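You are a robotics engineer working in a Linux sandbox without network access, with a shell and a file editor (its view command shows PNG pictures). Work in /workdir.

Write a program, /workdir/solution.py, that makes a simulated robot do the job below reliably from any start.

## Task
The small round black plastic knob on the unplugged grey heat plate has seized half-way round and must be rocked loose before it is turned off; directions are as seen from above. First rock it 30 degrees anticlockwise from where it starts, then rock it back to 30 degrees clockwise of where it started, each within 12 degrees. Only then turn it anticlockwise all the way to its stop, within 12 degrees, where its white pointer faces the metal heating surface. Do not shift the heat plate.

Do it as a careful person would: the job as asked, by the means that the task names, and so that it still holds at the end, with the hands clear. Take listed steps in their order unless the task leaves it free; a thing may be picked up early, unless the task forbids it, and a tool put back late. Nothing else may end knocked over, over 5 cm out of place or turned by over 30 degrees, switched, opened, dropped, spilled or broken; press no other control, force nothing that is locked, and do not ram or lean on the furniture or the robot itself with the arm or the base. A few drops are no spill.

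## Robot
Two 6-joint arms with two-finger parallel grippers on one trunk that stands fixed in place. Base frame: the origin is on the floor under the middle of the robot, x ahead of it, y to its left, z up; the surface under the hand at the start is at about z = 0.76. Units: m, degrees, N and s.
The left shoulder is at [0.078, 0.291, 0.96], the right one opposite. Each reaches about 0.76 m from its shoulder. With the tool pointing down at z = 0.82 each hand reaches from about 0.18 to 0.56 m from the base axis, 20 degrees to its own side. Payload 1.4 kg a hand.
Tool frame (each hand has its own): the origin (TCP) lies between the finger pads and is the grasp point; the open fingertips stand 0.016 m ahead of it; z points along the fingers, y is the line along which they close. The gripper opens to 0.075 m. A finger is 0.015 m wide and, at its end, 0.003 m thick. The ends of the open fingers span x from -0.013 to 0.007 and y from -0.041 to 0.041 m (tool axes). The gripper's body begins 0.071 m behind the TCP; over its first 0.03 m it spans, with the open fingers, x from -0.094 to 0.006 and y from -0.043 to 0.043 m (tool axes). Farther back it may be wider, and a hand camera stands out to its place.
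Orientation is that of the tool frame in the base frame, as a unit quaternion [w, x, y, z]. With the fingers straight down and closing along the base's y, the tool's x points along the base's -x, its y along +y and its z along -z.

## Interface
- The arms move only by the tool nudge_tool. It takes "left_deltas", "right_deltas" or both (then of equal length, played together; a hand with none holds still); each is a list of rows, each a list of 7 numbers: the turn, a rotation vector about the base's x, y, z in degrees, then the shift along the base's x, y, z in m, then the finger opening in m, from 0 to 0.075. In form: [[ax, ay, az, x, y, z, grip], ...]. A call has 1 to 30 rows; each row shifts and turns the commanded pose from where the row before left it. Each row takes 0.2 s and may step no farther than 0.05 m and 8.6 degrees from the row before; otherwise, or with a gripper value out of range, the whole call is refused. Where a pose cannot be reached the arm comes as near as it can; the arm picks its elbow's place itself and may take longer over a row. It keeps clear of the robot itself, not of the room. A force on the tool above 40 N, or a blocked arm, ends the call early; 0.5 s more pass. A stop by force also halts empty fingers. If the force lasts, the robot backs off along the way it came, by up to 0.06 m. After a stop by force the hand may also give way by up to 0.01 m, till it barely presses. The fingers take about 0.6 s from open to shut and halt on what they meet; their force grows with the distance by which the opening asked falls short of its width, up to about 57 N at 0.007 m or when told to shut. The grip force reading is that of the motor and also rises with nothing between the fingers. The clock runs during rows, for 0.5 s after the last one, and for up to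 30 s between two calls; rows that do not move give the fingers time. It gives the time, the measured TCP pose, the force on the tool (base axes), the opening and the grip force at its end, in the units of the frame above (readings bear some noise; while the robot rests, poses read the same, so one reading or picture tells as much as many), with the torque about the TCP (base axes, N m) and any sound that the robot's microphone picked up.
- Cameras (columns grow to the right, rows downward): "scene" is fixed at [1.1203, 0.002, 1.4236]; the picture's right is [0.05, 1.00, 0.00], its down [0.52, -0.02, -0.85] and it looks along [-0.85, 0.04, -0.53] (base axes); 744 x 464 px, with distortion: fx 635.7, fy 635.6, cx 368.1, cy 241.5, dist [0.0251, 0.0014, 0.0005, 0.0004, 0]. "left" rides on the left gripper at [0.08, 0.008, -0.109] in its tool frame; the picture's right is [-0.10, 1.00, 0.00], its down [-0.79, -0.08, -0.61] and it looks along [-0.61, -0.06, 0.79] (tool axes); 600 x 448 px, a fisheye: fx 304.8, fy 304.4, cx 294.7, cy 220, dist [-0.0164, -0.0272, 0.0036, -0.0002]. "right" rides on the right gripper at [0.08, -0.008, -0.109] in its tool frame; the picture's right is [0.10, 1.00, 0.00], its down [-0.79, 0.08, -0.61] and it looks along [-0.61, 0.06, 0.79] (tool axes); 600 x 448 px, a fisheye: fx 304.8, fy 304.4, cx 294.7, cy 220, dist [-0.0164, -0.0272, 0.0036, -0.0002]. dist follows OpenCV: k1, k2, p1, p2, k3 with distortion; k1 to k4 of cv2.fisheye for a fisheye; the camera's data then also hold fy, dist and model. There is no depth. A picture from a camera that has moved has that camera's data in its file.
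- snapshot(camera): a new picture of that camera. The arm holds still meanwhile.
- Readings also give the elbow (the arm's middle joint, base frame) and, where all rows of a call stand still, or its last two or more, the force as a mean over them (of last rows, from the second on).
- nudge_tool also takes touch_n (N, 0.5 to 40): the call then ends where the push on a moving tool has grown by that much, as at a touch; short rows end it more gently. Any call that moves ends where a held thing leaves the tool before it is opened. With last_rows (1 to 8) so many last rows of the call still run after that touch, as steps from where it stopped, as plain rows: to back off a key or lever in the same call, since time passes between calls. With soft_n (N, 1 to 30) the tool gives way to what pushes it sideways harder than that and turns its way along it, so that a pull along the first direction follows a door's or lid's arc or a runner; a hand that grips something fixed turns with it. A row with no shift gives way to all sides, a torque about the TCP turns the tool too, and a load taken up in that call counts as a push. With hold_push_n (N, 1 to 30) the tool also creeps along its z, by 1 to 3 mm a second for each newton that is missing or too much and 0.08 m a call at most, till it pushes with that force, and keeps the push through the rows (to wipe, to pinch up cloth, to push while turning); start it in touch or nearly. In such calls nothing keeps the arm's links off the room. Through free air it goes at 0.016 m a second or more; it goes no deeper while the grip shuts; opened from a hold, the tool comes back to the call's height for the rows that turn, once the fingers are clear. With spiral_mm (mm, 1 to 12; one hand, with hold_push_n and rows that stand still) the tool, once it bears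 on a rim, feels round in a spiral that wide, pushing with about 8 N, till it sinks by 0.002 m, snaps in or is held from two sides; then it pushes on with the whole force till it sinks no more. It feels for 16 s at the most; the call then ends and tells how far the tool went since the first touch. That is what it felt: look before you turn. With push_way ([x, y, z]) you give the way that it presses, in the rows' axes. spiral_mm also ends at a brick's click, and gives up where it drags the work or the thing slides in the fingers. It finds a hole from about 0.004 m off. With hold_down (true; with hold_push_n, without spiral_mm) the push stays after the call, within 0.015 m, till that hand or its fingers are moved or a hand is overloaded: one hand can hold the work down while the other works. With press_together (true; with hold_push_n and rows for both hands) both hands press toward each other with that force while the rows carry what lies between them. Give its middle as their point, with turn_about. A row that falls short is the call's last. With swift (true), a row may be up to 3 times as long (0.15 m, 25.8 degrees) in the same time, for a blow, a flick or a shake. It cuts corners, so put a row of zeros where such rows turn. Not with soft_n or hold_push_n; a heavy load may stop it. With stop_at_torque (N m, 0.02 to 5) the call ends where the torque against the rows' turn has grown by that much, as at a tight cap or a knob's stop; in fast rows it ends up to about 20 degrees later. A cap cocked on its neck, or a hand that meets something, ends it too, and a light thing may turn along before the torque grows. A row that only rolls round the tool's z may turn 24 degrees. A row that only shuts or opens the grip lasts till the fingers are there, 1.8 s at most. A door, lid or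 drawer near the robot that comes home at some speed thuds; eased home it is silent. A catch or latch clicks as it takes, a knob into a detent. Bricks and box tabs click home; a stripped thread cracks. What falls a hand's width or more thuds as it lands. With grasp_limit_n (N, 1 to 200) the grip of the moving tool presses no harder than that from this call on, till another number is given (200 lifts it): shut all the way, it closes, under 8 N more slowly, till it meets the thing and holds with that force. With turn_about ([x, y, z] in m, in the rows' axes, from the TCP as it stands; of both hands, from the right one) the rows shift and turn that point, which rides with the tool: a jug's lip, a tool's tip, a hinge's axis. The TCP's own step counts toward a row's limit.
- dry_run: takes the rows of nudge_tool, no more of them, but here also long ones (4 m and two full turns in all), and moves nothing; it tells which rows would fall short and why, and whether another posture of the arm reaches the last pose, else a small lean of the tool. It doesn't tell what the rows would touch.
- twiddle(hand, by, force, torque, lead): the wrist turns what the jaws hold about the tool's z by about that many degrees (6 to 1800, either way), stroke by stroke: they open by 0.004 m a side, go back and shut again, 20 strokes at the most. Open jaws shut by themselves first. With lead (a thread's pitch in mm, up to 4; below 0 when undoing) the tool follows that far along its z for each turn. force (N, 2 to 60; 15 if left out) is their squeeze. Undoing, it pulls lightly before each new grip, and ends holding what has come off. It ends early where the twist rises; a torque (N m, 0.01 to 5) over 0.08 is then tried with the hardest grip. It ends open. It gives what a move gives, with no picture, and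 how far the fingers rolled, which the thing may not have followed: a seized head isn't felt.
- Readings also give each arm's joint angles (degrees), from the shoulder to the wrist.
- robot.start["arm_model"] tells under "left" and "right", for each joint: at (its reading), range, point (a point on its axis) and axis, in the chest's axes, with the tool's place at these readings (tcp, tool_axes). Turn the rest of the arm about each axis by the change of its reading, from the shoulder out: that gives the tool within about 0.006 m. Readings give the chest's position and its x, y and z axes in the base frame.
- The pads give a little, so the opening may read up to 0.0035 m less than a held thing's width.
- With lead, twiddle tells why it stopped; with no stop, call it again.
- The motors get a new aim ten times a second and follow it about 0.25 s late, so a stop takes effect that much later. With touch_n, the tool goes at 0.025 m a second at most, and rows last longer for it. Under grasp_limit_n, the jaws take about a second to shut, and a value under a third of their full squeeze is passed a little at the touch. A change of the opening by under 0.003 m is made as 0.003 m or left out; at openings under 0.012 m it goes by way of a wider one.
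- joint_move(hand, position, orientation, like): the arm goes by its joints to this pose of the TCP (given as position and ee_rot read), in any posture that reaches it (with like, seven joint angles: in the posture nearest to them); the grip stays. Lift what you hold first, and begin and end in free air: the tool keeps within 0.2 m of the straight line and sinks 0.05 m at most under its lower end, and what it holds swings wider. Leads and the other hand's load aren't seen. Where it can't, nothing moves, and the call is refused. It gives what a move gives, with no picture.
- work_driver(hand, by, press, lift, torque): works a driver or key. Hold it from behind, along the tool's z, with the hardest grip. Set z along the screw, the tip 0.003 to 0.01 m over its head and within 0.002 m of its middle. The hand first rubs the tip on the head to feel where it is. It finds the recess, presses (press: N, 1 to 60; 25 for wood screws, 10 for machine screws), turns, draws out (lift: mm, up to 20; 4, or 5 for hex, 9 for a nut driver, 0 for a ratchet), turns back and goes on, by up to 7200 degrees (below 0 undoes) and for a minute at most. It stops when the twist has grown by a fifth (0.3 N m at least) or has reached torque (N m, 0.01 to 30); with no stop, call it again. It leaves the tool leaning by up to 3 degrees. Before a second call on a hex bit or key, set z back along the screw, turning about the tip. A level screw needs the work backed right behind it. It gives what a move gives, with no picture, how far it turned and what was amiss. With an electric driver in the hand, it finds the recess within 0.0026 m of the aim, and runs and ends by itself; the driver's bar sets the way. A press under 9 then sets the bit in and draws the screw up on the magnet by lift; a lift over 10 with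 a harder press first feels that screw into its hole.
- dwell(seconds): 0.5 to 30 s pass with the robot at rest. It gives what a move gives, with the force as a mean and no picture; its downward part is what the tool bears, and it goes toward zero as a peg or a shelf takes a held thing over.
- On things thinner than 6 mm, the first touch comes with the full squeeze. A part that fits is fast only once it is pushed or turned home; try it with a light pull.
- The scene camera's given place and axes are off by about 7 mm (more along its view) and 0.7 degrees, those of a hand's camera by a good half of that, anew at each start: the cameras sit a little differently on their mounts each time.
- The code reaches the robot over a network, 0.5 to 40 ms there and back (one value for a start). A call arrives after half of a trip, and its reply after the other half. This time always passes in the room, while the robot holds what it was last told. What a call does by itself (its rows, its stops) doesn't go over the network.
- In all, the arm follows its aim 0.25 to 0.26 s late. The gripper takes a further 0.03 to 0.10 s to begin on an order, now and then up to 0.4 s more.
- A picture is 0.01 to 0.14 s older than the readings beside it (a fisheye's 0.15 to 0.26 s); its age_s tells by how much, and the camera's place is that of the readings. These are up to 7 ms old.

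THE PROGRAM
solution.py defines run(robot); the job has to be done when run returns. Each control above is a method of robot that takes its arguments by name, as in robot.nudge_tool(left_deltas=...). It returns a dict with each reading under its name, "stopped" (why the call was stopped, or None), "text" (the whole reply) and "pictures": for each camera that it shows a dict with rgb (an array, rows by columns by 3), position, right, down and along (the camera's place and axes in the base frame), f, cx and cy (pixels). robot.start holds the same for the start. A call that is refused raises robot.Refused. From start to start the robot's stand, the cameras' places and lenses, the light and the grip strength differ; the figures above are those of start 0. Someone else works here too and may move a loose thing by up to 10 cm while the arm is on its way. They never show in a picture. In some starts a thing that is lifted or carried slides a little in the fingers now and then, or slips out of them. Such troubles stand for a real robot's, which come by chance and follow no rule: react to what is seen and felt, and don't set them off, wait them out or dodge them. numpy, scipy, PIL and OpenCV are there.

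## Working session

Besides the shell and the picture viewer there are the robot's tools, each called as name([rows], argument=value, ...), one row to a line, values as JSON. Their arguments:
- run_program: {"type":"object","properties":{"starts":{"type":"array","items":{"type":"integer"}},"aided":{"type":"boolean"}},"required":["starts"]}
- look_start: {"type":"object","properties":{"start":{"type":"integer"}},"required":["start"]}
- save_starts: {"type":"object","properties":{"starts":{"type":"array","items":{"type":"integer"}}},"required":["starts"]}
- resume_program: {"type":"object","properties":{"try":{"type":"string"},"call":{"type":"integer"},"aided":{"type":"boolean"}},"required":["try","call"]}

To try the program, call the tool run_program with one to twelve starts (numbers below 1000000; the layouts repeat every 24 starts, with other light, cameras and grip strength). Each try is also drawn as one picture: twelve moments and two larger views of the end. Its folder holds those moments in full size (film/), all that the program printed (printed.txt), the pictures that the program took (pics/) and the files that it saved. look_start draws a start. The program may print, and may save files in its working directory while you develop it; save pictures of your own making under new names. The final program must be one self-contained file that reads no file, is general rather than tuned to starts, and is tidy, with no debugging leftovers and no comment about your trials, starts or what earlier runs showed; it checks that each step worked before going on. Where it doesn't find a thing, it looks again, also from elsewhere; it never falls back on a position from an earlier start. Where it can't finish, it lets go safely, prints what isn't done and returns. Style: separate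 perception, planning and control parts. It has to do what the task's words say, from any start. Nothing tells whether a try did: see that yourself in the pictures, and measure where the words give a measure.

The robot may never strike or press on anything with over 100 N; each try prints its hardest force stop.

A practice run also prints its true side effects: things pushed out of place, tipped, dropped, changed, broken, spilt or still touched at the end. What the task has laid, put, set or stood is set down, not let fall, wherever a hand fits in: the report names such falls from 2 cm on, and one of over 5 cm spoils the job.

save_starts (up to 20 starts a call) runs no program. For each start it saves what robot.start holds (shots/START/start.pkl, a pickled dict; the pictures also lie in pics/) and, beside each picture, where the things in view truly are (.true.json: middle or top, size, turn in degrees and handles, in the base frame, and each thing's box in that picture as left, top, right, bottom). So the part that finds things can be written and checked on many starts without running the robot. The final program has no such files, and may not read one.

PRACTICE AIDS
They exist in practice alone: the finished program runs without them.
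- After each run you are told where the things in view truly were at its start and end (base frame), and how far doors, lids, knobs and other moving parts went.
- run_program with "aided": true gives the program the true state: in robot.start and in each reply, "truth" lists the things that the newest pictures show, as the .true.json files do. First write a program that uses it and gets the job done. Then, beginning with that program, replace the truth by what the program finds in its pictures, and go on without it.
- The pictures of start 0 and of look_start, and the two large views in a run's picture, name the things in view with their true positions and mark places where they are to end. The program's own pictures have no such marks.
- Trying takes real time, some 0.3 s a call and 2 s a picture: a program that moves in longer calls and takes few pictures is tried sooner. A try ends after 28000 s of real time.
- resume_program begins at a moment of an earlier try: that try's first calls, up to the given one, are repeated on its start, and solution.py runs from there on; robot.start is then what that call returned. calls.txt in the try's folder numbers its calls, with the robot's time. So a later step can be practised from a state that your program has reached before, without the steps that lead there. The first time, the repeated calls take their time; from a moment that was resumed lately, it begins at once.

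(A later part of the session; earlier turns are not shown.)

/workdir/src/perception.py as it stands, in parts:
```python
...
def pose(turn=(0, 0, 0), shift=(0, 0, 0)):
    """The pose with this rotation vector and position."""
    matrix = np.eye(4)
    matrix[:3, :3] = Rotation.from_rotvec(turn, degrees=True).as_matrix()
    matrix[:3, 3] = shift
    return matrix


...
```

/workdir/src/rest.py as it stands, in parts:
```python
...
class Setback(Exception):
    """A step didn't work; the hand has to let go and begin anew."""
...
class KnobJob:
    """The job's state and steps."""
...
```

run_program(starts=[0,1,2,6,7,8], aided=true)

```text
start 0: the program ran to its end; ended at 2339 s after 1684 calls; force stops 0; side effects: none; picture: runs/028_start0/film.png
truly, at the start (base frame, m): heat plate dial middle [0.405, 0.045, 0.812], turned to 90.0 degrees (shut 0.0, open 180.0); bottle cap middle [0.276, -0.29, 0.883], turned -135.0 degrees; bottom cover middle [0.148, -0.17, 0.762], turned -133.0 degrees; heat plate plug middle [0.417, -0.148, 0.781], turned -136.0 degrees; small dish middle [0.339, -0.226, 0.771], turned -135.0 degrees; heat plate cord middle [0.459, -0.083, 0.813]; alcohol bottle middle [0.276, -0.29, 0.824], turned -135.0 degrees; heat plate middle [0.488, 0.007, 0.785], turned -135.0 degrees; screen cloth middle [0.209, -0.374, 0.761], its own corners [[0.211, -0.273, 0.761], [0.113, -0.37, 0.761], [0.206, -0.471, 0.761], [0.304, -0.374, 0.761]], 100% lying open; phone middle [0.46, -0.304, 0.764], turned -131.0 degrees; phone middle [0.4, -0.371, 0.764], turned -138.0 degrees; small taped carton middle [0.571, -0.172, 0.771], turned -107.0 degrees; precision screwdriver middle [0.584, 0.243, 0.767], turned 39.0 degrees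; silver driver swivel middle [0.623, 0.195, 0.77], turned to -0.0 degrees (shut 0.0, open 360.0); test key middle [0.266, -0.461, 0.776], slid to -0.0 (shut 0.0, open 0.002); battery tester middle [0.304, -0.46, 0.771], turned -135.0 degrees
truly, at the end (base frame, m): heat plate dial middle [0.406, 0.05, 0.812], turned to 91.1 degrees (shut 0.0, open 180.0); heat plate middle [0.488, 0.01, 0.785], turned -137.0 degrees; bottle cap middle [0.276, -0.29, 0.883], turned -135.0 degrees; heat plate cord middle [0.459, -0.083, 0.813]; alcohol bottle middle [0.276, -0.29, 0.824], turned -135.0 degrees; heat plate plug middle [0.417, -0.148, 0.781], turned -136.0 degrees; small dish middle [0.339, -0.226, 0.771], turned -135.0 degrees; bottom cover middle [0.148, -0.17, 0.762], turned -133.0 degrees; silver driver swivel middle [0.623, 0.195, 0.77], turned to -0.0 degrees (shut 0.0, open 360.0); precision screwdriver middle [0.584, 0.243, 0.767], turned 39.0 degrees; notebook cover middle [0.665, 0.1, 0.77], turned to -0.0 degrees (shut 0.0, open 180.0); notebook middle [0.665, 0.1, 0.765], turned -140.0 degrees; screen cloth middle [0.209, -0.374, 0.761], its own corners [[0.211, -0.273, 0.761], [0.113, -0.37, 0.761], [0.206, -0.471, 0.761], [0.304, -0.374, 0.761]], 100% lying open; memory stick middle [0.666, 0.117, 0.775], turned -132.0 degrees; small taped carton middle [0.571, -0.172, 0.771], turned -107.0 degrees; earbud case lid middle [0.689, 0.076, 0.788], turned to -0.0 degrees (shut 0.0, open 105.0)
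truly, parts that move: heat plate dial turns from 0 (shut) to 180 (open) degrees: 90 at the start, -0 to 121.3 on the way, 91.1 at the end; silver driver swivel turns from 0 (shut) to 360 (open) degrees: -0 at the start, -0 to -0 on the way, -0 at the end; test key slides from 0 (shut) to 2 (open) mm: -0 at the start, -0 to -0 on the way, -0 at the end; notebook cover turns from 0 (shut) to 180 (open) degrees: -0 at the start, -0 to -0 on the way, -0 at the end; earbud case lid turns from 0 (shut) to 105 (open) degrees: -0 at the start, -0 to -0 on the way, -0 at the end
{'fwd': 20, 'back': 20}

start 1: the program ran to its end; ended at 1293 s after 961 calls; force stops 0; side effects: heat plate was pushed out of place; heat plate cord was pushed out of place; heat dial is still touched; picture: runs/028_start1/film.png
truly, at the start (base frame, m): heat plate dial middle [0.441, 0.009, 0.812], turned to 90.0 degrees (shut 0.0, open 180.0); heat plate plug middle [0.453, -0.183, 0.781], turned -136.0 degrees; heat plate cord middle [0.494, -0.118, 0.813]; bottle cap middle [0.311, -0.325, 0.883], turned -135.0 degrees; small dish middle [0.375, -0.262, 0.771], turned -135.0 degrees; alcohol bottle middle [0.311, -0.325, 0.824], turned -135.0 degrees; heat plate middle [0.523, -0.028, 0.785], turned -135.0 degrees; phone middle [0.495, -0.339, 0.764], turned -131.0 degrees; small taped carton middle [0.606, -0.207, 0.771], turned -107.0 degrees; bottom cover middle [0.184, -0.205, 0.762], turned -133.0 degrees; phone middle [0.435, -0.407, 0.764], turned -138.0 degrees; screen cloth middle [0.244, -0.409, 0.761], its own corners [[0.246, -0.308, 0.761], [0.148, -0.405, 0.761], [0.241, -0.506, 0.761], [0.339, -0.41, 0.761]], 100% lying open; sealed antistatic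 bag middle [0.712, -0.118, 0.762]; tester contact pins middle [0.383, -0.503, 0.778], slid to -0.0 (shut 0.0, open 0.002); battery tester middle [0.339, -0.495, 0.771], turned -135.0 degrees; test key middle [0.301, -0.496, 0.776], slid to -0.0 (shut 0.0, open 0.002)
truly, at the end (base frame, m): heat plate dial middle [0.449, 0.012, 0.812], turned to 108.8 degrees (shut 0.0, open 180.0); heat plate middle [0.539, 0.024, 0.785], turned -103.0 degrees; heat plate cord middle [0.563, -0.077, 0.826]; bottle cap middle [0.311, -0.325, 0.883], turned -135.0 degrees; heat plate plug middle [0.552, -0.144, 0.78], turned -96.0 degrees; alcohol bottle middle [0.311, -0.325, 0.824], turned -135.0 degrees; bottom cover middle [0.184, -0.205, 0.762], turned -133.0 degrees; small dish middle [0.375, -0.262, 0.771], turned -135.0 degrees; silver driver swivel middle [0.658, 0.16, 0.77], turned to -0.0 degrees (shut 0.0, open 360.0); precision screwdriver middle [0.619, 0.207, 0.767], turned 39.0 degrees; memory stick middle [0.704, 0.087, 0.776], turned -133.0 degrees; notebook cover middle [0.71, 0.082, 0.771], turned to -0.0 degrees (shut 0.0, open 180.0); notebook middle [0.71, 0.082, 0.765], turned -144.0 degrees; small taped carton middle [0.606, -0.207, 0.771], turned -107.0 degrees; earbud case lid middle [0.724, 0.045, 0.788], turned to -0.0 degrees (shut 0.0, open 105.0); earbud case middle [0.724, 0.045, 0.778], turned -144.0 degrees
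truly, parts that move: heat plate dial turns from 0 (shut) to 180 (open) degrees: 90 at the start, -0 to 121.2 on the way, 108.8 at the end; tester contact pins slides from 0 (shut) to 2 (open) mm: -0 at the start, -0 to -0 on the way, -0 at the end; test key slides from 0 (shut) to 2 (open) mm: -0 at the start, -0 to -0 on the way, -0 at the end; silver driver swivel turns from 0 (shut) to 360 (open) degrees: -0 at the start, -0 to -0 on the way, -0 at the end; notebook cover turns from 0 (shut) to 180 (open) degrees: -0 at the start, -0 to -0 on the way, -0 at the end; earbud case lid turns from 0 (shut) to 105 (open) degrees: -0 at the start, -0 to -0 on the way, -0 at the end
TypeError("unsupported operand type(s) for -: 'int' and 'NoneType'") JUMP
{'fwd': 11, 'back': 10}

start 2: the program ran to its end; ended at 2290 s after 1654 calls; force stops 0; side effects: none; picture: runs/028_start2/film.png
truly, at the start (base frame, m): heat plate dial middle [0.476, -0.026, 0.812], turned to 90.0 degrees (shut 0.0, open 180.0); bottle cap middle [0.347, -0.361, 0.883], turned -135.0 degrees; bottom cover middle [0.219, -0.24, 0.762], turned -133.0 degrees; heat plate plug middle [0.488, -0.219, 0.781], turned -136.0 degrees; alcohol bottle middle [0.347, -0.361, 0.824], turned -135.0 degrees; heat plate cord middle [0.53, -0.154, 0.813]; small dish middle [0.41, -0.297, 0.771], turned -135.0 degrees; heat plate middle [0.559, -0.063, 0.785], turned -135.0 degrees; precision screwdriver middle [0.654, 0.172, 0.767], turned 39.0 degrees; screen cloth middle [0.28, -0.445, 0.761], its own corners [[0.282, -0.344, 0.761], [0.184, -0.44, 0.761], [0.277, -0.541, 0.761], [0.375, -0.445, 0.761]], 100% lying open; silver driver swivel middle [0.693, 0.124, 0.77],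 turned to -0.0 degrees (shut 0.0, open 360.0); phone middle [0.53, -0.375, 0.764], turned -131.0 degrees; phone middle [0.47, -0.442, 0.764], turned -138.0 degrees; small taped carton middle [0.641, -0.242, 0.771], turned -107.0 degrees; tweezers leg middle [0.707, 0.234, 0.768], turned to -0.0 degrees (shut 0.0, open 5.0); memory stick middle [0.737, 0.047, 0.775], turned -132.0 degrees
truly, at the end (base frame, m): heat plate dial middle [0.474, -0.025, 0.812], turned to 91.2 degrees (shut 0.0, open 180.0); heat plate middle [0.557, -0.062, 0.785], turned -135.0 degrees; heat plate cord middle [0.53, -0.154, 0.813]; heat plate plug middle [0.488, -0.219, 0.781], turned -136.0 degrees; silver driver swivel middle [0.693, 0.124, 0.77], turned to -0.0 degrees (shut 0.0, open 360.0); precision screwdriver middle [0.654, 0.172, 0.767], turned 39.0 degrees; notebook cover middle [0.736, 0.029, 0.77], turned to -0.0 degrees (shut 0.0, open 180.0); notebook middle [0.736, 0.029, 0.765], turned -139.0 degrees; memory stick middle [0.737, 0.047, 0.775], turned -132.0 degrees; small taped carton middle [0.641, -0.242, 0.771], turned -107.0 degrees; small dish middle [0.41, -0.297, 0.771], turned -135.0 degrees; earbud case lid middle [0.759, 0.006, 0.788], turned to -0.0 degrees (shut 0.0, open 105.0); earbud case middle [0.759, 0.006, 0.777], turned -143.0 degrees; sealed antistatic bag middle [0.747, -0.153, 0.762]; toothbrush middle [0.729, 0.188, 0.77], turned -30.0 degrees; bottom cover middle [0.219, -0.24, 0.762], turned -133.0 degrees
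truly, parts that move: heat plate dial turns from 0 (shut) to 180 (open) degrees: 90 at the start, -0 to 121.3 on the way, 91.2 at the end; silver driver swivel turns from 0 (shut) to 360 (open) degrees: -0 at the start, -0 to -0 on the way, -0 at the end; tweezers leg turns from 0 (shut) to 5 (open) degrees: -0 at the start, -0 to -0 on the way, -0 at the end; test key slides from 0 (shut) to 2 (open) mm: -0 at the start, -0 to -0 on the way, -0 at the end; notebook cover turns from 0 (shut) to 180 (open) degrees: -0 at the start, -0 to -0 on the way, -0 at the end; earbud case lid turns from 0 (shut) to 105 (open) degrees: -0 at the start, -0 to -0 on the way, -0 at the end
{'fwd': 20, 'back': 20}

start 6: the program ran to its end; ended at 883 s after 653 calls; force stops 0; side effects: heat plate was pushed out of place; heat plate cord was pushed out of place; heat dial is still touched; picture: runs/028_start6/film.png
truly, at the start (base frame, m): heat plate dial middle [0.405, 0.045, 0.812], turned to 90.0 degrees (shut 0.0, open 180.0); heat plate cord middle [0.459, -0.083, 0.813]; heat plate plug middle [0.417, -0.148, 0.781], turned -136.0 degrees; bottle cap middle [0.276, -0.29, 0.883], turned -135.0 degrees; heat plate middle [0.488, 0.007, 0.785], turned -135.0 degrees; small dish middle [0.339, -0.226, 0.771], turned -135.0 degrees; alcohol bottle middle [0.276, -0.29, 0.824], turned -135.0 degrees; precision screwdriver middle [0.584, 0.243, 0.767], turned 39.0 degrees; bottom cover middle [0.148, -0.17, 0.762], turned -133.0 degrees; silver driver swivel middle [0.623, 0.195, 0.77], turned to -0.0 degrees (shut 0.0, open 360.0); opening card middle [0.564, 0.359, 0.763], turned -110.0 degrees; small taped carton middle [0.571, -0.172, 0.771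], turned -107.0 degrees; phone middle [0.46, -0.304, 0.764], turned -131.0 degrees; memory stick middle [0.666, 0.117, 0.775], turned -132.0 degrees; tweezers leg middle [0.637, 0.304, 0.768], turned to -0.0 degrees (shut 0.0, open 5.0); notebook cover middle [0.665, 0.1, 0.77], turned to -0.0 degrees (shut 0.0, open 180.0)
truly, at the end (base frame, m): heat plate dial middle [0.409, 0.05, 0.812], turned to 117.3 degrees (shut 0.0, open 180.0); heat plate middle [0.498, 0.07, 0.785], turned -98.0 degrees; bottle cap middle [0.276, -0.29, 0.883], turned -135.0 degrees; heat plate cord middle [0.529, -0.031, 0.829]; alcohol bottle middle [0.276, -0.29, 0.824], turned -135.0 degrees; heat plate plug middle [0.518, -0.098, 0.78], turned -93.0 degrees; small dish middle [0.339, -0.226, 0.771], turned -135.0 degrees; bottom cover middle [0.148, -0.17, 0.762], turned -133.0 degrees; silver driver swivel middle [0.623, 0.195, 0.77], turned to -0.0 degrees (shut 0.0, open 360.0); precision screwdriver middle [0.584, 0.243, 0.767], turned 39.0 degrees; memory stick middle [0.67, 0.122, 0.775], turned -133.0 degrees; screen cloth middle [0.209, -0.374, 0.761], its own corners [[0.211, -0.273, 0.761], [0.113, -0.37, 0.761], [0.206, -0.471, 0.761], [0.304, -0.374, 0.761]], 100% lying open; small taped carton middle [0.571, -0.172, 0.771], turned -107.0 degrees; notebook cover middle [0.681, 0.118, 0.77], turned to -0.0 degrees (shut 0.0, open 180.0); notebook middle [0.681, 0.118, 0.765], turned -141.0 degrees; earbud case lid middle [0.694, 0.085, 0.788], turned to -0.0 degrees (shut 0.0, open 105.0)
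truly, parts that move: heat plate dial turns from 0 (shut) to 180 (open) degrees: 90 at the start, -0 to 121.4 on the way, 117.3 at the end; silver driver swivel turns from 0 (shut) to 360 (open) degrees: -0 at the start, -0 to -0 on the way, -0 at the end; tweezers leg turns from 0 (shut) to 5 (open) degrees: -0 at the start, -0 to -0 on the way, -0 at the end; notebook cover turns from 0 (shut) to 180 (open) degrees: -0 at the start, -0 to -0 on the way, -0 at the end; test key slides from 0 (shut) to 2 (open) mm: -0 at the start, -0 to -0 on the way, -0 at the end; earbud case lid turns from 0 (shut) to 105 (open) degrees: -0 at the start, -0 to -0 on the way, -0 at the end
TypeError("unsupported operand type(s) for -: 'int' and 'NoneType'") JUMP
{'fwd': 7, 'back': 6}

start 7: the program ran to its end; ended at 1008 s after 725 calls; force stops 0; side effects: heat plate plug tipped; heat plate was pushed out of place; heat plate cord was pushed out of place; heat dial is still touched; picture: runs/028_start7/film.png
truly, at the start (base frame, m): heat plate dial middle [0.441, 0.009, 0.812], turned to 90.0 degrees (shut 0.0, open 180.0); heat plate plug middle [0.453, -0.183, 0.781], turned -136.0 degrees; heat plate cord middle [0.494, -0.118, 0.813]; bottle cap middle [0.311, -0.325, 0.883], turned -135.0 degrees; small dish middle [0.375, -0.262, 0.771], turned -135.0 degrees; alcohol bottle middle [0.311, -0.325, 0.824], turned -135.0 degrees; heat plate middle [0.523, -0.028, 0.785], turned -135.0 degrees; bottom cover middle [0.184, -0.205, 0.762], turned -133.0 degrees; phone middle [0.495, -0.339, 0.764], turned -131.0 degrees; small taped carton middle [0.606, -0.207, 0.771], turned -107.0 degrees; phone middle [0.435, -0.407, 0.764], turned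 -138.0 degrees; screen cloth middle [0.244, -0.409, 0.761], its own corners [[0.246, -0.308, 0.761], [0.148, -0.405, 0.761], [0.241, -0.506, 0.761], [0.339, -0.41, 0.761]], 100% lying open; battery tester middle [0.339, -0.495, 0.771], turned -135.0 degrees; precision screwdriver middle [0.619, 0.207, 0.767], turned 39.0 degrees; tester contact pins middle [0.383, -0.503, 0.778], slid to -0.0 (shut 0.0, open 0.002); test key middle [0.301, -0.496, 0.776], slid to -0.0 (shut 0.0, open 0.002)
truly, at the end (base frame, m): heat plate dial middle [0.446, 0.014, 0.812], turned to 109.1 degrees (shut 0.0, open 180.0); heat plate middle [0.536, 0.027, 0.785], turned -103.0 degrees; heat plate cord middle [0.562, -0.08, 0.832]; bottle cap middle [0.311, -0.325, 0.883], turned -135.0 degrees; heat plate plug middle [0.543, -0.141, 0.779], turned -93.0 degrees; alcohol bottle middle [0.311, -0.325, 0.824], turned -135.0 degrees; bottom cover middle [0.184, -0.205, 0.762], turned -133.0 degrees; small dish middle [0.375, -0.262, 0.771], turned -135.0 degrees; silver driver swivel middle [0.658, 0.16, 0.77], turned to -0.0 degrees (shut 0.0, open 360.0); precision screwdriver middle [0.619, 0.207, 0.767], turned 39.0 degrees; memory stick middle [0.703, 0.086, 0.775], turned -134.0 degrees; notebook cover middle [0.711, 0.08, 0.77], turned to -0.0 degrees (shut 0.0, open 180.0); notebook middle [0.711, 0.08, 0.765], turned -142.0 degrees; small taped carton middle [0.606, -0.207, 0.771], turned -107.0 degrees; earbud case lid middle [0.726, 0.044, 0.788], turned to -0.0 degrees (shut 0.0, open 105.0); earbud case middle [0.726, 0.044, 0.777], turned -144.0 degrees
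truly, parts that move: heat plate dial turns from 0 (shut) to 180 (open) degrees: 90 at the start, -0 to 122.7 on the way, 109.1 at the end; tester contact pins slides from 0 (shut) to 2 (open) mm: -0 at the start, -0 to -0 on the way, -0 at the end; test key slides from 0 (shut) to 2 (open) mm: -0 at the start, -0 to -0 on the way, -0 at the end; silver driver swivel turns from 0 (shut) to 360 (open) degrees: -0 at the start, -0 to -0 on the way, -0 at the end; notebook cover turns from 0 (shut) to 180 (open) degrees: -0 at the start, -0 to -0 on the way, -0 at the end; earbud case lid turns from 0 (shut) to 105 (open) degrees: -0 at the start, -0 to -0 on the way, -0 at the end
TypeError("unsupported operand type(s) for -: 'int' and 'NoneType'") JUMP
{'fwd': 8, 'back': 7}

start 8: the program ran to its end; ended at 1313 s after 945 calls; force stops 0; side effects: none; picture: runs/028_start8/film.png
truly, at the start (base frame, m): heat plate dial middle [0.476, -0.026, 0.812], turned to 90.0 degrees (shut 0.0, open 180.0); bottle cap middle [0.346, -0.361, 0.883], turned -135.0 degrees; heat plate plug middle [0.488, -0.219, 0.781], turned -136.0 degrees; small dish middle [0.41, -0.297, 0.771], turned -135.0 degrees; alcohol bottle middle [0.346, -0.361, 0.824], turned -135.0 degrees; heat plate cord middle [0.53, -0.154, 0.813]; bottom cover middle [0.219, -0.24, 0.762], turned -133.0 degrees; heat plate middle [0.559, -0.064, 0.785], turned -135.0 degrees; phone middle [0.53, -0.375, 0.764], turned -131.0 degrees; screen cloth middle [0.28, -0.445, 0.761], its own corners [[0.282, -0.344, 0.761], [0.183, -0.44, 0.761], [0.277, -0.542, 0.761], [0.375, -0.445, 0.761]], 100% lying open; phone middle [0.47, -0.442, 0.764], turned -138.0 degrees; small taped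 carton middle [0.641, -0.243, 0.771], turned -107.0 degrees; test key middle [0.337, -0.532, 0.776], slid to -0.0 (shut 0.0, open 0.002); battery tester middle [0.375, -0.53, 0.771], turned -135.0 degrees; precision screwdriver middle [0.654, 0.172, 0.767], turned 39.0 degrees; opening card middle [0.635, 0.288, 0.763], turned -110.0 degrees
truly, at the end (base frame, m): heat plate dial middle [0.476, -0.024, 0.812], turned to 0.5 degrees (shut 0.0, open 180.0); heat plate middle [0.56, -0.059, 0.785], turned -133.0 degrees; heat plate cord middle [0.53, -0.154, 0.816]; heat plate plug middle [0.489, -0.219, 0.781], turned -135.0 degrees; silver driver swivel middle [0.694, 0.124, 0.77], turned to -0.0 degrees (shut 0.0, open 360.0); precision screwdriver middle [0.654, 0.172, 0.767], turned 39.0 degrees; notebook cover middle [0.736, 0.029, 0.77], turned to -0.0 degrees (shut 0.0, open 180.0); notebook middle [0.736, 0.029, 0.765], turned -140.0 degrees; small taped carton middle [0.641, -0.243, 0.771], turned -107.0 degrees; memory stick middle [0.737, 0.047, 0.775], turned -132.0 degrees; small dish middle [0.41, -0.297, 0.771], turned -135.0 degrees; earbud case lid middle [0.759, 0.006, 0.788], turned to -0.0 degrees (shut 0.0, open 105.0); earbud case middle [0.759, 0.006, 0.777], turned -143.0 degrees; toothbrush middle [0.729, 0.188, 0.77], turned -31.0 degrees; bottom cover middle [0.219, -0.24, 0.762], turned -133.0 degrees; tweezers leg middle [0.707, 0.233, 0.768], turned to -0.0 degrees (shut 0.0, open 5.0)
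truly, parts that move: heat plate dial turns from 0 (shut) to 180 (open) degrees: 90 at the start, -0 to 121.5 on the way, 0.5 at the end; test key slides from 0 (shut) to 2 (open) mm: -0 at the start, -0 to -0 on the way, -0 at the end; notebook cover turns from 0 (shut) to 180 (open) degrees: -0 at the start, -0 to -0 on the way, -0 at the end; silver driver swivel turns from 0 (shut) to 360 (open) degrees: -0 at the start, -0 to -0 on the way, -0 at the end; earbud case lid turns from 0 (shut) to 105 (open) degrees: -0 at the start, -0 to -0 on the way, -0 at the end; tweezers leg turns from 0 (shut) to 5 (open) degrees: -0 at the start, -0 to -0 on the way, -0 at the end
before back TWITCH
{'fwd': 12, 'back': 11}
```

```bash
cd /workdir && tail -n 4 runs/028_start8/dev.txt && cat > src/faults.py <<'EOF'


_fp=KnobJob.find_plate;_n={'f':0,'t':0}
def _f(s):
    p=_fp(s);_n['f']+=1
    return pose((0,0,0),(-.05,.08,0))@p@pose((0,0,20)) if _n['f']==1 else p
KnobJob.find_plate=_f
_sb=KnobJob.swing_by
def _s(s,a):
    _sb(s,a);_n['t']+=1
    if _n['t']==5: raise Setback('injected')
KnobJob.swing_by=_s
EOF
cat src/perception.py src/rest.py src/dev.py src/faults.py > solution.py
```

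```text
back 10 [-1.2 -0.8  9.4] -33 [0.558, -0.063, 0.785] -135.0  |  | 
fwd 11 [-1.6 -0.5  9.4] 64 [0.558, -0.063, 0.785] -135.0  |  | 
back 11 [-1.1 -0.4 10. ] -32 [0.558, -0.063, 0.785] -135.0  |  | 
fwd 12 [-2.  -0.7  9.4] 63 [0.558, -0.063, 0.785] -135.0  |  | 
```

run_program(starts=[9,10,11], aided=true)

```text
start 9: the program ran to its end; ended at 203 s after 156 calls; force stops 0; side effects: none; picture: runs/029_start9/film.png
truly, at the start (base frame, m): heat plate dial middle [0.405, 0.045, 0.812], turned to 90.0 degrees (shut 0.0, open 180.0); bottle cap middle [0.276, -0.29, 0.883], turned -135.0 degrees; heat plate cord middle [0.459, -0.083, 0.813]; heat plate plug middle [0.417, -0.148, 0.781], turned -136.0 degrees; bottom cover middle [0.149, -0.17, 0.762], turned -133.0 degrees; small dish middle [0.339, -0.226, 0.771], turned -135.0 degrees; alcohol bottle middle [0.276, -0.29, 0.824], turned -135.0 degrees; heat plate middle [0.488, 0.007, 0.785], turned -135.0 degrees; precision screwdriver middle [0.584, 0.243, 0.767], turned 39.0 degrees; opening card middle [0.564, 0.359, 0.763], turned -110.0 degrees; silver driver swivel middle [0.623, 0.195, 0.77], turned to -0.0 degrees (shut 0.0, open 360.0); tweezers leg middle [0.636, 0.304, 0.768], turned to -0.0 degrees (shut 0.0, open 5.0); tweezers middle [0.646, 0.306, 0.768], turned -20.0 degrees; toothbrush middle [0.658, 0.259, 0.77], turned -30.0 degrees; phone middle [0.46, -0.304, 0.764], turned -131.0 degrees; spudger middle [0.651, 0.325, 0.765], turned 166.0 degrees
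truly, at the end (base frame, m): heat plate dial middle [0.405, 0.045, 0.812], turned to 0.0 degrees (shut 0.0, open 180.0); bottle cap middle [0.276, -0.29, 0.883], turned -135.0 degrees; alcohol bottle middle [0.276, -0.29, 0.824], turned -135.0 degrees; small dish middle [0.339, -0.226, 0.771], turned -135.0 degrees; bottom cover middle [0.149, -0.17, 0.762], turned -133.0 degrees; heat plate plug middle [0.417, -0.148, 0.781], turned -136.0 degrees; screen cloth middle [0.209, -0.374, 0.761], its own corners [[0.211, -0.273, 0.761], [0.113, -0.37, 0.761], [0.206, -0.471, 0.761], [0.304, -0.374, 0.761]], 100% lying open; heat plate cord middle [0.459, -0.083, 0.813]; phone middle [0.4, -0.371, 0.764], turned -138.0 degrees; phone middle [0.46, -0.304, 0.764], turned -131.0 degrees; test key middle [0.266, -0.461, 0.776], slid to -0.0 (shut 0.0, open 0.002); battery tester middle [0.304, -0.46, 0.771], turned -135.0 degrees; heat plate middle [0.488, 0.007, 0.785], turned -135.0 degrees; small taped carton middle [0.571, -0.172, 0.771], turned -107.0 degrees; precision screwdriver middle [0.584, 0.243, 0.767], turned 39.0 degrees; opening card middle [0.564, 0.359, 0.763], turned -110.0 degrees
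truly, parts that move: heat plate dial turns from 0 (shut) to 180 (open) degrees: 90 at the start, -0 to 120.1 on the way, 0 at the end; silver driver swivel turns from 0 (shut) to 360 (open) degrees: -0 at the start, -0 to -0 on the way, -0 at the end; tweezers leg turns from 0 (shut) to 5 (open) degrees: -0 at the start, -0 to -0 on the way, -0 at the end; test key slides from 0 (shut) to 2 (open) mm: -0 at the start, -0 to -0 on the way, -0 at the end; notebook cover turns from 0 (shut) to 180 (open) degrees: -0 at the start, -0 to -0 on the way, -0 at the end; earbud case lid turns from 0 (shut) to 105 (open) degrees: -0 at the start, -0 to -0 on the way, -0 at the end
Letting go, because the heat plate isn't under the hand.
The pointer starts at -90.9 degrees from OFF.
Rocked to -61.1 degrees.
Letting go, because injected.
Rocked to -118.6 degrees.
Done: the knob is at its stop, 1.8 degrees from OFF by sight.

start 10: the program ran to its end; ended at 227 s after 175 calls; force stops 0; side effects: none; picture: runs/029_start10/film.png
truly, at the start (base frame, m): heat plate dial middle [0.441, 0.009, 0.812], turned to 90.0 degrees (shut 0.0, open 180.0); heat plate plug middle [0.453, -0.183, 0.781], turned -136.0 degrees; heat plate cord middle [0.494, -0.118, 0.813]; bottle cap middle [0.311, -0.325, 0.883], turned -135.0 degrees; small dish middle [0.375, -0.262, 0.771], turned -135.0 degrees; bottom cover middle [0.184, -0.205, 0.762], turned -133.0 degrees; alcohol bottle middle [0.311, -0.325, 0.824], turned -135.0 degrees; heat plate middle [0.523, -0.028, 0.785], turned -135.0 degrees; phone middle [0.495, -0.339, 0.764], turned -131.0 degrees; small taped carton middle [0.606, -0.207, 0.771], turned -107.0 degrees; screen cloth middle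 [0.244, -0.409, 0.761], its own corners [[0.246, -0.308, 0.761], [0.148, -0.405, 0.761], [0.241, -0.506, 0.761], [0.339, -0.41, 0.761]], 100% lying open; phone middle [0.435, -0.407, 0.764], turned -138.0 degrees; precision screwdriver middle [0.619, 0.207, 0.767], turned 39.0 degrees; opening card middle [0.6, 0.324, 0.763], turned -110.0 degrees; test key middle [0.301, -0.496, 0.776], slid to -0.0 (shut 0.0, open 0.002); battery tester middle [0.339, -0.495, 0.771], turned -135.0 degrees
truly, at the end (base frame, m): heat plate dial middle [0.441, 0.009, 0.812], turned to 0.0 degrees (shut 0.0, open 180.0); bottle cap middle [0.311, -0.325, 0.883], turned -135.0 degrees; alcohol bottle middle [0.311, -0.325, 0.824], turned -135.0 degrees; bottom cover middle [0.184, -0.205, 0.762], turned -133.0 degrees; small dish middle [0.375, -0.262, 0.771], turned -135.0 degrees; heat plate plug middle [0.453, -0.183, 0.781], turned -136.0 degrees; screen cloth middle [0.244, -0.409, 0.761], its own corners [[0.246, -0.308, 0.761], [0.148, -0.405, 0.761], [0.241, -0.506, 0.761], [0.339, -0.41, 0.761]], 100% lying open; heat plate cord middle [0.494, -0.119, 0.813]; phone middle [0.435, -0.407, 0.764], turned -138.0 degrees; test key middle [0.301, -0.496, 0.776], slid to -0.0 (shut 0.0, open 0.002); phone middle [0.495, -0.339, 0.764], turned -131.0 degrees; battery tester middle [0.339, -0.495, 0.771], turned -135.0 degrees; heat plate middle [0.523, -0.028, 0.785], turned -135.0 degrees; small taped carton middle [0.606, -0.207, 0.771], turned -107.0 degrees; opening card middle [0.6, 0.324, 0.763], turned -110.0 degrees; precision screwdriver middle [0.619, 0.207, 0.767], turned 39.0 degrees
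truly, parts that move: heat plate dial turns from 0 (shut) to 180 (open) degrees: 90 at the start, -0 to 122 on the way, 0 at the end; test key slides from 0 (shut) to 2 (open) mm: -0 at the start, -0 to -0 on the way, -0 at the end; silver driver swivel turns from 0 (shut) to 360 (open) degrees: -0 at the start, -0 to -0 on the way, -0 at the end; notebook cover turns from 0 (shut) to 180 (open) degrees: -0 at the start, -0 to -0 on the way, -0 at the end; earbud case lid turns from 0 (shut) to 105 (open) degrees: -0 at the start, -0 to -0 on the way, -0 at the end
Letting go, because the heat plate isn't under the hand.
The pointer starts at -90.6 degrees from OFF.
Rocked to -62.7 degrees.
Letting go, because injected.
Rocked to -120.1 degrees.
Done: the knob is at its stop, 1.4 degrees from OFF by sight.

start 11: the program ran to its end; ended at 207 s after 158 calls; force stops 0; side effects: none; picture: runs/029_start11/film.png
truly, at the start (base frame, m): heat plate dial middle [0.476, -0.026, 0.812], turned to 90.0 degrees (shut 0.0, open 180.0); bottle cap middle [0.346, -0.361, 0.883], turned -135.0 degrees; alcohol bottle middle [0.346, -0.361, 0.824], turned -135.0 degrees; small dish middle [0.41, -0.297, 0.771], turned -135.0 degrees; heat plate plug middle [0.488, -0.219, 0.781], turned -136.0 degrees; bottom cover middle [0.219, -0.24, 0.762], turned -133.0 degrees; heat plate cord middle [0.53, -0.154, 0.813]; heat plate middle [0.559, -0.064, 0.785], turned -135.0 degrees; screen cloth middle [0.28, -0.445, 0.761], its own corners [[0.282, -0.344, 0.761], [0.183, -0.44, 0.761], [0.277, -0.542, 0.761], [0.375, -0.445, 0.761]], 100% lying open; phone middle [0.53, -0.375, 0.764], turned -131.0 degrees; phone middle [0.47, -0.442, 0.764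], turned -138.0 degrees; small taped carton middle [0.641, -0.243, 0.771], turned -107.0 degrees; test key middle [0.337, -0.532, 0.776], slid to -0.0 (shut 0.0, open 0.002); battery tester middle [0.375, -0.53, 0.771], turned -135.0 degrees; precision screwdriver middle [0.654, 0.172, 0.767], turned 39.0 degrees; opening card middle [0.635, 0.288, 0.763], turned -110.0 degrees
truly, at the end (base frame, m): heat plate dial middle [0.476, -0.026, 0.812], turned to 0.1 degrees (shut 0.0, open 180.0); bottle cap middle [0.346, -0.361, 0.883], turned -135.0 degrees; bottom cover middle [0.219, -0.24, 0.762], turned -133.0 degrees; alcohol bottle middle [0.346, -0.361, 0.824], turned -135.0 degrees; small dish middle [0.41, -0.297, 0.771], turned -135.0 degrees; heat plate plug middle [0.488, -0.219, 0.781], turned -136.0 degrees; screen cloth middle [0.28, -0.445, 0.761], its own corners [[0.282, -0.344, 0.761], [0.183, -0.44, 0.761], [0.277, -0.542, 0.761], [0.375, -0.445, 0.761]], 100% lying open; heat plate cord middle [0.53, -0.154, 0.813]; phone middle [0.47, -0.442, 0.764], turned -138.0 degrees; phone middle [0.53, -0.375, 0.764], turned -131.0 degrees; test key middle [0.337, -0.532, 0.776], slid to -0.0 (shut 0.0, open 0.002); heat plate middle [0.559, -0.063, 0.785], turned -135.0 degrees; battery tester middle [0.375, -0.53, 0.771], turned -135.0 degrees; small taped carton middle [0.641, -0.243, 0.771], turned -107.0 degrees
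truly, parts that move: heat plate dial turns from 0 (shut) to 180 (open) degrees: 90 at the start, -0 to 119.2 on the way, 0.1 at the end; test key slides from 0 (shut) to 2 (open) mm: -0 at the start, -0 to -0 on the way, -0 at the end; notebook cover turns from 0 (shut) to 180 (open) degrees: -0 at the start, -0 to -0 on the way, -0 at the end; tweezers leg turns from 0 (shut) to 5 (open) degrees: -0 at the start, -0 to -0 on the way, -0 at the end; silver driver swivel turns from 0 (shut) to 360 (open) degrees: -0 at the start, -0 to -0 on the way, -0 at the end; earbud case lid turns from 0 (shut) to 105 (open) degrees: -0 at the start, -0 to -0 on the way, -0 at the end
Letting go, because the heat plate isn't under the hand.
The pointer starts at -90.3 degrees from OFF.
Rocked to -60.3 degrees.
Letting go, because injected.
Rocked to -118.6 degrees.
Done: the knob is at its stop, 0.5 degrees from OFF by sight.
```

```bash
cd /workdir && cat src/perception.py src/rest.py > solution.py && cp solution.py solution_final_v1.py && python - <<'EOF'
import ast,re
s=open('solution.py').read();t=ast.parse(s)
names=[n.name for n in ast.walk(t) if isinstance(n,(ast.FunctionDef,ast.ClassDef))]+[x.id for n in t.body if isinstance(n,ast.Assign) for x in n.targets]
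print('unused:',[n for n in names if len(re.findall(r'\b'+n+r'\b',s))<2 and not n.startswith('__')])
print(len(s.splitlines()),'lines; longest',max(map(len,s.splitlines())))
print(re.findall(r'truth|open\(|pickle|trial',s))
EOF
sed -n '/def let_go/,$p' solution.py
```

```text
unused: ['run']
831 lines; longest 100
[]
    def let_go(self):
        """Open the fingers and draw them back from the knob."""
        arm = self.arm
        if arm is None or arm.grip == OPEN:
            return
        arm.relax()
        arm.set_grip(STRADDLE)
        if arm.opening < STRADDLE - 0.008:
            raise Setback("the fingers didn't open")
        arm.move(arm.aim @ pose(shift=(0, 0, -0.05)), stride=0.005)
        arm.set_grip(OPEN)

    def check_off(self):
        """Make sure that the released knob has stayed at OFF, and see where the plate is."""
        plate, pointer = self.sight(self.arm.view(), self.track.at(self.swing))
        if pointer is None or abs(pointer - OFF) > OFF_TOLERANCE:
            raise Setback("the released knob isn't seen to be at OFF")
        self.track.correct(self.swing, plate)
        self.pointer = pointer

    def rest(self):
        for arm in self.arms.values():
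            arm.rest()

    def withdraw(self):
        """Let go and bring both hands to rest; tells whether they got there."""
        for _ in range(3):
            try:
                self.let_go()
                self.rest()
                return True
            except (Setback, self.robot.Refused) as reason:
                print(f"While withdrawing: {reason}.")
        return False

    def attempt(self, skew):
        """Find the knob, take hold of it and do as much as is left of the job."""
        plate = self.find_plate()
        self.rest()
        self.choose_plan(plate, skew)
        self.rehearse(plate)
        if self.rocks is None:
            print(f"The pointer starts at {self.pointer:.1f} degrees from OFF.")
            self.rocks = [self.pointer + ROCK, self.pointer - ROCK]
        if self.rocks or abs(self.pointer - OFF) > ANGLE_TOLERANCE:
            self.grasp()
            while self.rocks:
                self.turn_to(self.rocks[0])
                self.rocks.pop(0)
                print(f"Rocked to {self.pointer:.1f} degrees.")
            self.turn_to(OFF)
            self.ease_to_stop()
            self.let_go()
            self.check_off()
        self.is_off = True

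    def plate_has_shifted(self):
        if self.place is None:
            return False
        change = difference(self.place, self.track.at(0))
        return abs(change[2]) > 5 or norm(change[3:5]) > 0.012

    def shortfalls(self):
        """What the job asks for and isn't done."""
        steps = ["rocking the knob anticlockwise", "rocking it clockwise", "turning it off"]
        done = 0 if self.rocks is None else 2 - len(self.rocks) + self.is_off
        return steps[done:] + (["keeping the plate in place"] if self.plate_has_shifted() else [])


def run(robot):
    job = KnobJob(robot)
    clear = job.withdraw()
    for skew in SKEWS:
        if job.is_off or not clear:
            break
        try:
            job.attempt(skew)
        except (Setback, robot.Refused) as reason:
            print(f"Letting go, because {reason}.")
        except Impasse as reason:
            print(f"Giving up, because {reason}.")
            break
        finally:
            clear = job.withdraw()
    undone = job.shortfalls() + ([] if clear else ["bringing the hands to rest"])
    if undone:
        print(f"Not done: {', '.join(undone)}.")
    else:
        print(f"Done: the knob is at its stop, {job.pointer:.1f} degrees from OFF by sight.")
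```

run_program(starts=[100,101,102,2303,2304,2305,45106,45107,45108,771109,771110,771111])

```text
start 100: the program ran to its end; ended at 120 s after 93 calls; force stops 0; side effects: none; picture: runs/030_start100/film.png
truly, at the start (base frame, m): heat plate dial middle [0.441, 0.009, 0.812], turned to 90.0 degrees (shut 0.0, open 180.0); bottle cap middle [0.311, -0.325, 0.883], turned -135.0 degrees; heat plate plug middle [0.453, -0.183, 0.781], turned -136.0 degrees; heat plate cord middle [0.494, -0.118, 0.813]; alcohol bottle middle [0.311, -0.325, 0.824], turned -135.0 degrees; small dish middle [0.375, -0.262, 0.771], turned -135.0 degrees; bottom cover middle [0.184, -0.205, 0.762], turned -133.0 degrees; heat plate middle [0.523, -0.028, 0.785], turned -135.0 degrees; precision screwdriver middle [0.619, 0.208, 0.767], turned 39.0 degrees; phone middle [0.495, -0.339, 0.764], turned -131.0 degrees; opening card middle [0.6, 0.324, 0.763], turned -110.0 degrees; screen cloth middle [0.244, -0.409, 0.761], its own corners [[0.247, -0.308, 0.761], [0.148, -0.405, 0.761], [0.241, -0.506, 0.761], [0.34, -0.41, 0.761]], 100% lying open; phone middle [0.435, -0.407, 0.764], turned -138.0 degrees; small taped carton middle [0.606, -0.207, 0.771], turned -107.0 degrees; silver driver swivel middle [0.658, 0.16, 0.77], turned to -0.0 degrees (shut 0.0, open 360.0); tweezers leg middle [0.672, 0.269, 0.768], turned to -0.0 degrees (shut 0.0, open 5.0)
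truly, at the end (base frame, m): heat plate dial middle [0.441, 0.009, 0.812], turned to 0.1 degrees (shut 0.0, open 180.0); bottle cap middle [0.311, -0.325, 0.883], turned -135.0 degrees; alcohol bottle middle [0.311, -0.325, 0.824], turned -135.0 degrees; bottom cover middle [0.184, -0.205, 0.762], turned -133.0 degrees; small dish middle [0.375, -0.262, 0.771], turned -135.0 degrees; heat plate plug middle [0.453, -0.183, 0.781], turned -136.0 degrees; screen cloth middle [0.244, -0.409, 0.761], its own corners [[0.247, -0.308, 0.761], [0.148, -0.405, 0.761], [0.241, -0.506, 0.761], [0.34, -0.41, 0.761]], 100% lying open; heat plate cord middle [0.494, -0.118, 0.813]; phone middle [0.435, -0.407, 0.764], turned -138.0 degrees; test key middle [0.301, -0.496, 0.776], slid to -0.0 (shut 0.0, open 0.002); phone middle [0.495, -0.339, 0.764], turned -131.0 degrees; battery tester middle [0.34, -0.495, 0.771], turned -135.0 degrees; heat plate middle [0.523, -0.028, 0.785], turned -135.0 degrees; small taped carton middle [0.606, -0.207, 0.771], turned -107.0 degrees; opening card middle [0.6, 0.324, 0.763], turned -110.0 degrees; precision screwdriver middle [0.619, 0.208, 0.767], turned 39.0 degrees
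truly, parts that move: heat plate dial turns from 0 (shut) to 180 (open) degrees: 90 at the start, -0 to 119.6 on the way, 0.1 at the end; silver driver swivel turns from 0 (shut) to 360 (open) degrees: -0 at the start, -0 to -0 on the way, -0 at the end; tweezers leg turns from 0 (shut) to 5 (open) degrees: -0 at the start, -0 to -0 on the way, -0 at the end; test key slides from 0 (shut) to 2 (open) mm: -0 at the start, -0 to -0 on the way, -0 at the end; notebook cover turns from 0 (shut) to 180 (open) degrees: -0 at the start, -0 to -0 on the way, -0 at the end; earbud case lid turns from 0 (shut) to 105 (open) degrees: -0 at the start, -0 to -0 on the way, -0 at the end
The pointer starts at -90.3 degrees from OFF.
Rocked to -59.7 degrees.
Rocked to -118.4 degrees.
Done: the knob is at its stop, 0.1 degrees from OFF by sight.

start 101: the program ran to its end; ended at 104 s after 82 calls; force stops 0; side effects: none; picture: runs/030_start101/film.png
truly, at the start (base frame, m): heat plate dial middle [0.476, -0.026, 0.812], turned to 90.0 degrees (shut 0.0, open 180.0); bottle cap middle [0.346, -0.361, 0.883], turned -135.0 degrees; bottom cover middle [0.219, -0.24, 0.762], turned -133.0 degrees; alcohol bottle middle [0.346, -0.361, 0.824], turned -135.0 degrees; small dish middle [0.41, -0.297, 0.771], turned -135.0 degrees; heat plate plug middle [0.488, -0.219, 0.781], turned -136.0 degrees; heat plate cord middle [0.53, -0.154, 0.813]; heat plate middle [0.559, -0.064, 0.785], turned -135.0 degrees; opening card middle [0.635, 0.288, 0.763], turned -110.0 degrees; precision screwdriver middle [0.654, 0.172, 0.767], turned 39.0 degrees; screen cloth middle [0.28, -0.445, 0.761], its own corners [[0.282, -0.344, 0.761], [0.183, -0.44, 0.761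], [0.277, -0.542, 0.761], [0.375, -0.445, 0.761]], 100% lying open; silver driver swivel middle [0.694, 0.124, 0.77], turned to -0.0 degrees (shut 0.0, open 360.0); phone middle [0.53, -0.375, 0.764], turned -131.0 degrees; phone middle [0.47, -0.442, 0.764], turned -138.0 degrees; tweezers leg middle [0.707, 0.233, 0.768], turned to -0.0 degrees (shut 0.0, open 5.0); tweezers middle [0.717, 0.235, 0.768], turned -20.0 degrees
truly, at the end (base frame, m): heat plate dial middle [0.476, -0.026, 0.812], turned to 0.0 degrees (shut 0.0, open 180.0); bottle cap middle [0.346, -0.361, 0.883], turned -135.0 degrees; bottom cover middle [0.219, -0.24, 0.762], turned -133.0 degrees; alcohol bottle middle [0.346, -0.361, 0.824], turned -135.0 degrees; small dish middle [0.41, -0.297, 0.771], turned -135.0 degrees; heat plate plug middle [0.488, -0.219, 0.781], turned -136.0 degrees; screen cloth middle [0.28, -0.445, 0.761], its own corners [[0.282, -0.344, 0.761], [0.183, -0.44, 0.761], [0.277, -0.542, 0.761], [0.375, -0.445, 0.761]], 100% lying open; heat plate cord middle [0.53, -0.154, 0.813]; phone middle [0.47, -0.442, 0.764], turned -138.0 degrees; test key middle [0.337, -0.532, 0.776], slid to -0.0 (shut 0.0, open 0.002); phone middle [0.53, -0.375, 0.764], turned -131.0 degrees; heat plate middle [0.559, -0.063, 0.785], turned -135.0 degrees; battery tester middle [0.375, -0.53, 0.771], turned -135.0 degrees; small taped carton middle [0.641, -0.243, 0.771], turned -107.0 degrees
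truly, parts that move: heat plate dial turns from 0 (shut) to 180 (open) degrees: 90 at the start, 0 to 119.7 on the way, 0 at the end; silver driver swivel turns from 0 (shut) to 360 (open) degrees: -0 at the start, -0 to -0 on the way, -0 at the end; tweezers leg turns from 0 (shut) to 5 (open) degrees: -0 at the start, -0 to -0 on the way, -0 at the end; test key slides from 0 (shut) to 2 (open) mm: -0 at the start, -0 to -0 on the way, -0 at the end; notebook cover turns from 0 (shut) to 180 (open) degrees: -0 at the start, -0 to -0 on the way, -0 at the end; earbud case lid turns from 0 (shut) to 105 (open) degrees: -0 at the start, -0 to -0 on the way, -0 at the end
The pointer starts at -90.0 degrees from OFF.
Rocked to -60.4 degrees.
Rocked to -119.4 degrees.
Done: the knob is at its stop, -0.2 degrees from OFF by sight.

start 102: the program ran to its end; ended at 118 s after 95 calls; force stops 0; side effects: none; picture: runs/030_start102/film.png
truly, at the start (base frame, m): heat plate dial middle [0.405, 0.045, 0.812], turned to 90.0 degrees (shut 0.0, open 180.0); heat plate plug middle [0.417, -0.148, 0.781], turned -136.0 degrees; heat plate cord middle [0.459, -0.083, 0.813]; bottle cap middle [0.276, -0.29, 0.883], turned -135.0 degrees; small dish middle [0.339, -0.226, 0.771], turned -135.0 degrees; alcohol bottle middle [0.276, -0.29, 0.824], turned -135.0 degrees; heat plate middle [0.488, 0.007, 0.785], turned -135.0 degrees; phone middle [0.46, -0.304, 0.764], turned -131.0 degrees; small taped carton middle [0.571, -0.172, 0.771], turned -107.0 degrees; bottom cover middle [0.148, -0.17, 0.762], turned -133.0 degrees; phone middle [0.4, -0.371, 0.764], turned -138.0 degrees; screen cloth middle [0.209, -0.374, 0.761], its own corners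 [[0.211, -0.273, 0.761], [0.113, -0.37, 0.761], [0.206, -0.471, 0.761], [0.304, -0.374, 0.761]], 100% lying open; sealed antistatic bag middle [0.677, -0.083, 0.762]; tester contact pins middle [0.348, -0.468, 0.778], slid to -0.0 (shut 0.0, open 0.002); battery tester middle [0.304, -0.46, 0.771], turned -135.0 degrees; test key middle [0.266, -0.461, 0.776], slid to -0.0 (shut 0.0, open 0.002)
truly, at the end (base frame, m): heat plate dial middle [0.405, 0.045, 0.812], turned to 0.0 degrees (shut 0.0, open 180.0); bottle cap middle [0.276, -0.29, 0.883], turned -135.0 degrees; alcohol bottle middle [0.276, -0.29, 0.824], turned -135.0 degrees; small dish middle [0.339, -0.226, 0.771], turned -135.0 degrees; bottom cover middle [0.148, -0.17, 0.762], turned -133.0 degrees; heat plate plug middle [0.417, -0.148, 0.781], turned -136.0 degrees; screen cloth middle [0.209, -0.374, 0.761], its own corners [[0.211, -0.273, 0.761], [0.113, -0.37, 0.761], [0.206, -0.471, 0.761], [0.304, -0.374, 0.761]], 100% lying open; heat plate cord middle [0.459, -0.083, 0.813]; phone middle [0.4, -0.371, 0.764], turned -138.0 degrees; phone middle [0.46, -0.304, 0.764], turned -131.0 degrees; test key middle [0.266, -0.461, 0.776], slid to -0.0 (shut 0.0, open 0.002); battery tester middle [0.304, -0.46, 0.771], turned -135.0 degrees; heat plate middle [0.488, 0.007, 0.785], turned -135.0 degrees; small taped carton middle [0.571, -0.172, 0.771], turned -107.0 degrees; precision screwdriver middle [0.584, 0.243, 0.767], turned 39.0 degrees; opening card middle [0.564, 0.359, 0.763], turned -110.0 degrees
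truly, parts that move: heat plate dial turns from 0 (shut) to 180 (open) degrees: 90 at the start, -0 to 118.9 on the way, 0 at the end; tester contact pins slides from 0 (shut) to 2 (open) mm: -0 at the start, -0 to -0 on the way, -0 at the end; test key slides from 0 (shut) to 2 (open) mm: -0 at the start, -0 to -0 on the way, -0 at the end; silver driver swivel turns from 0 (shut) to 360 (open) degrees: -0 at the start, -0 to -0 on the way, -0 at the end; notebook cover turns from 0 (shut) to 180 (open) degrees: -0 at the start, -0 to -0 on the way, -0 at the end; earbud case lid turns from 0 (shut) to 105 (open) degrees: -0 at the start, -0 to -0 on the way, -0 at the end
The pointer starts at -89.3 degrees from OFF.
Rocked to -61.4 degrees.
Rocked to -117.7 degrees.
Done: the knob is at its stop, 0.9 degrees from OFF by sight.

start 2303: the program ran to its end; ended at 110 s after 86 calls; force stops 0; side effects: none; picture: runs/030_start2303/film.png
truly, at the start (base frame, m): heat plate dial middle [0.476, -0.026, 0.812], turned to 90.0 degrees (shut 0.0, open 180.0); bottle cap middle [0.346, -0.361, 0.883], turned -135.0 degrees; bottom cover middle [0.219, -0.24, 0.762], turned -133.0 degrees; alcohol bottle middle [0.346, -0.361, 0.824], turned -135.0 degrees; heat plate plug middle [0.488, -0.219, 0.781], turned -136.0 degrees; small dish middle [0.41, -0.297, 0.771], turned -135.0 degrees; heat plate cord middle [0.53, -0.154, 0.813]; heat plate middle [0.559, -0.064, 0.785], turned -135.0 degrees; precision screwdriver middle [0.654, 0.172, 0.767], turned 39.0 degrees; opening card middle [0.635, 0.288, 0.763], turned -110.0 degrees; silver driver swivel middle [0.694, 0.124, 0.77], turned to -0.0 degrees (shut 0.0, open 360.0);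 screen cloth middle [0.28, -0.445, 0.761], its own corners [[0.282, -0.344, 0.761], [0.183, -0.44, 0.761], [0.277, -0.542, 0.761], [0.375, -0.445, 0.761]], 100% lying open; phone middle [0.53, -0.375, 0.764], turned -131.0 degrees; toothbrush middle [0.729, 0.188, 0.77], turned -31.0 degrees; phone middle [0.47, -0.442, 0.764], turned -138.0 degrees; memory stick middle [0.737, 0.047, 0.775], turned -132.0 degrees
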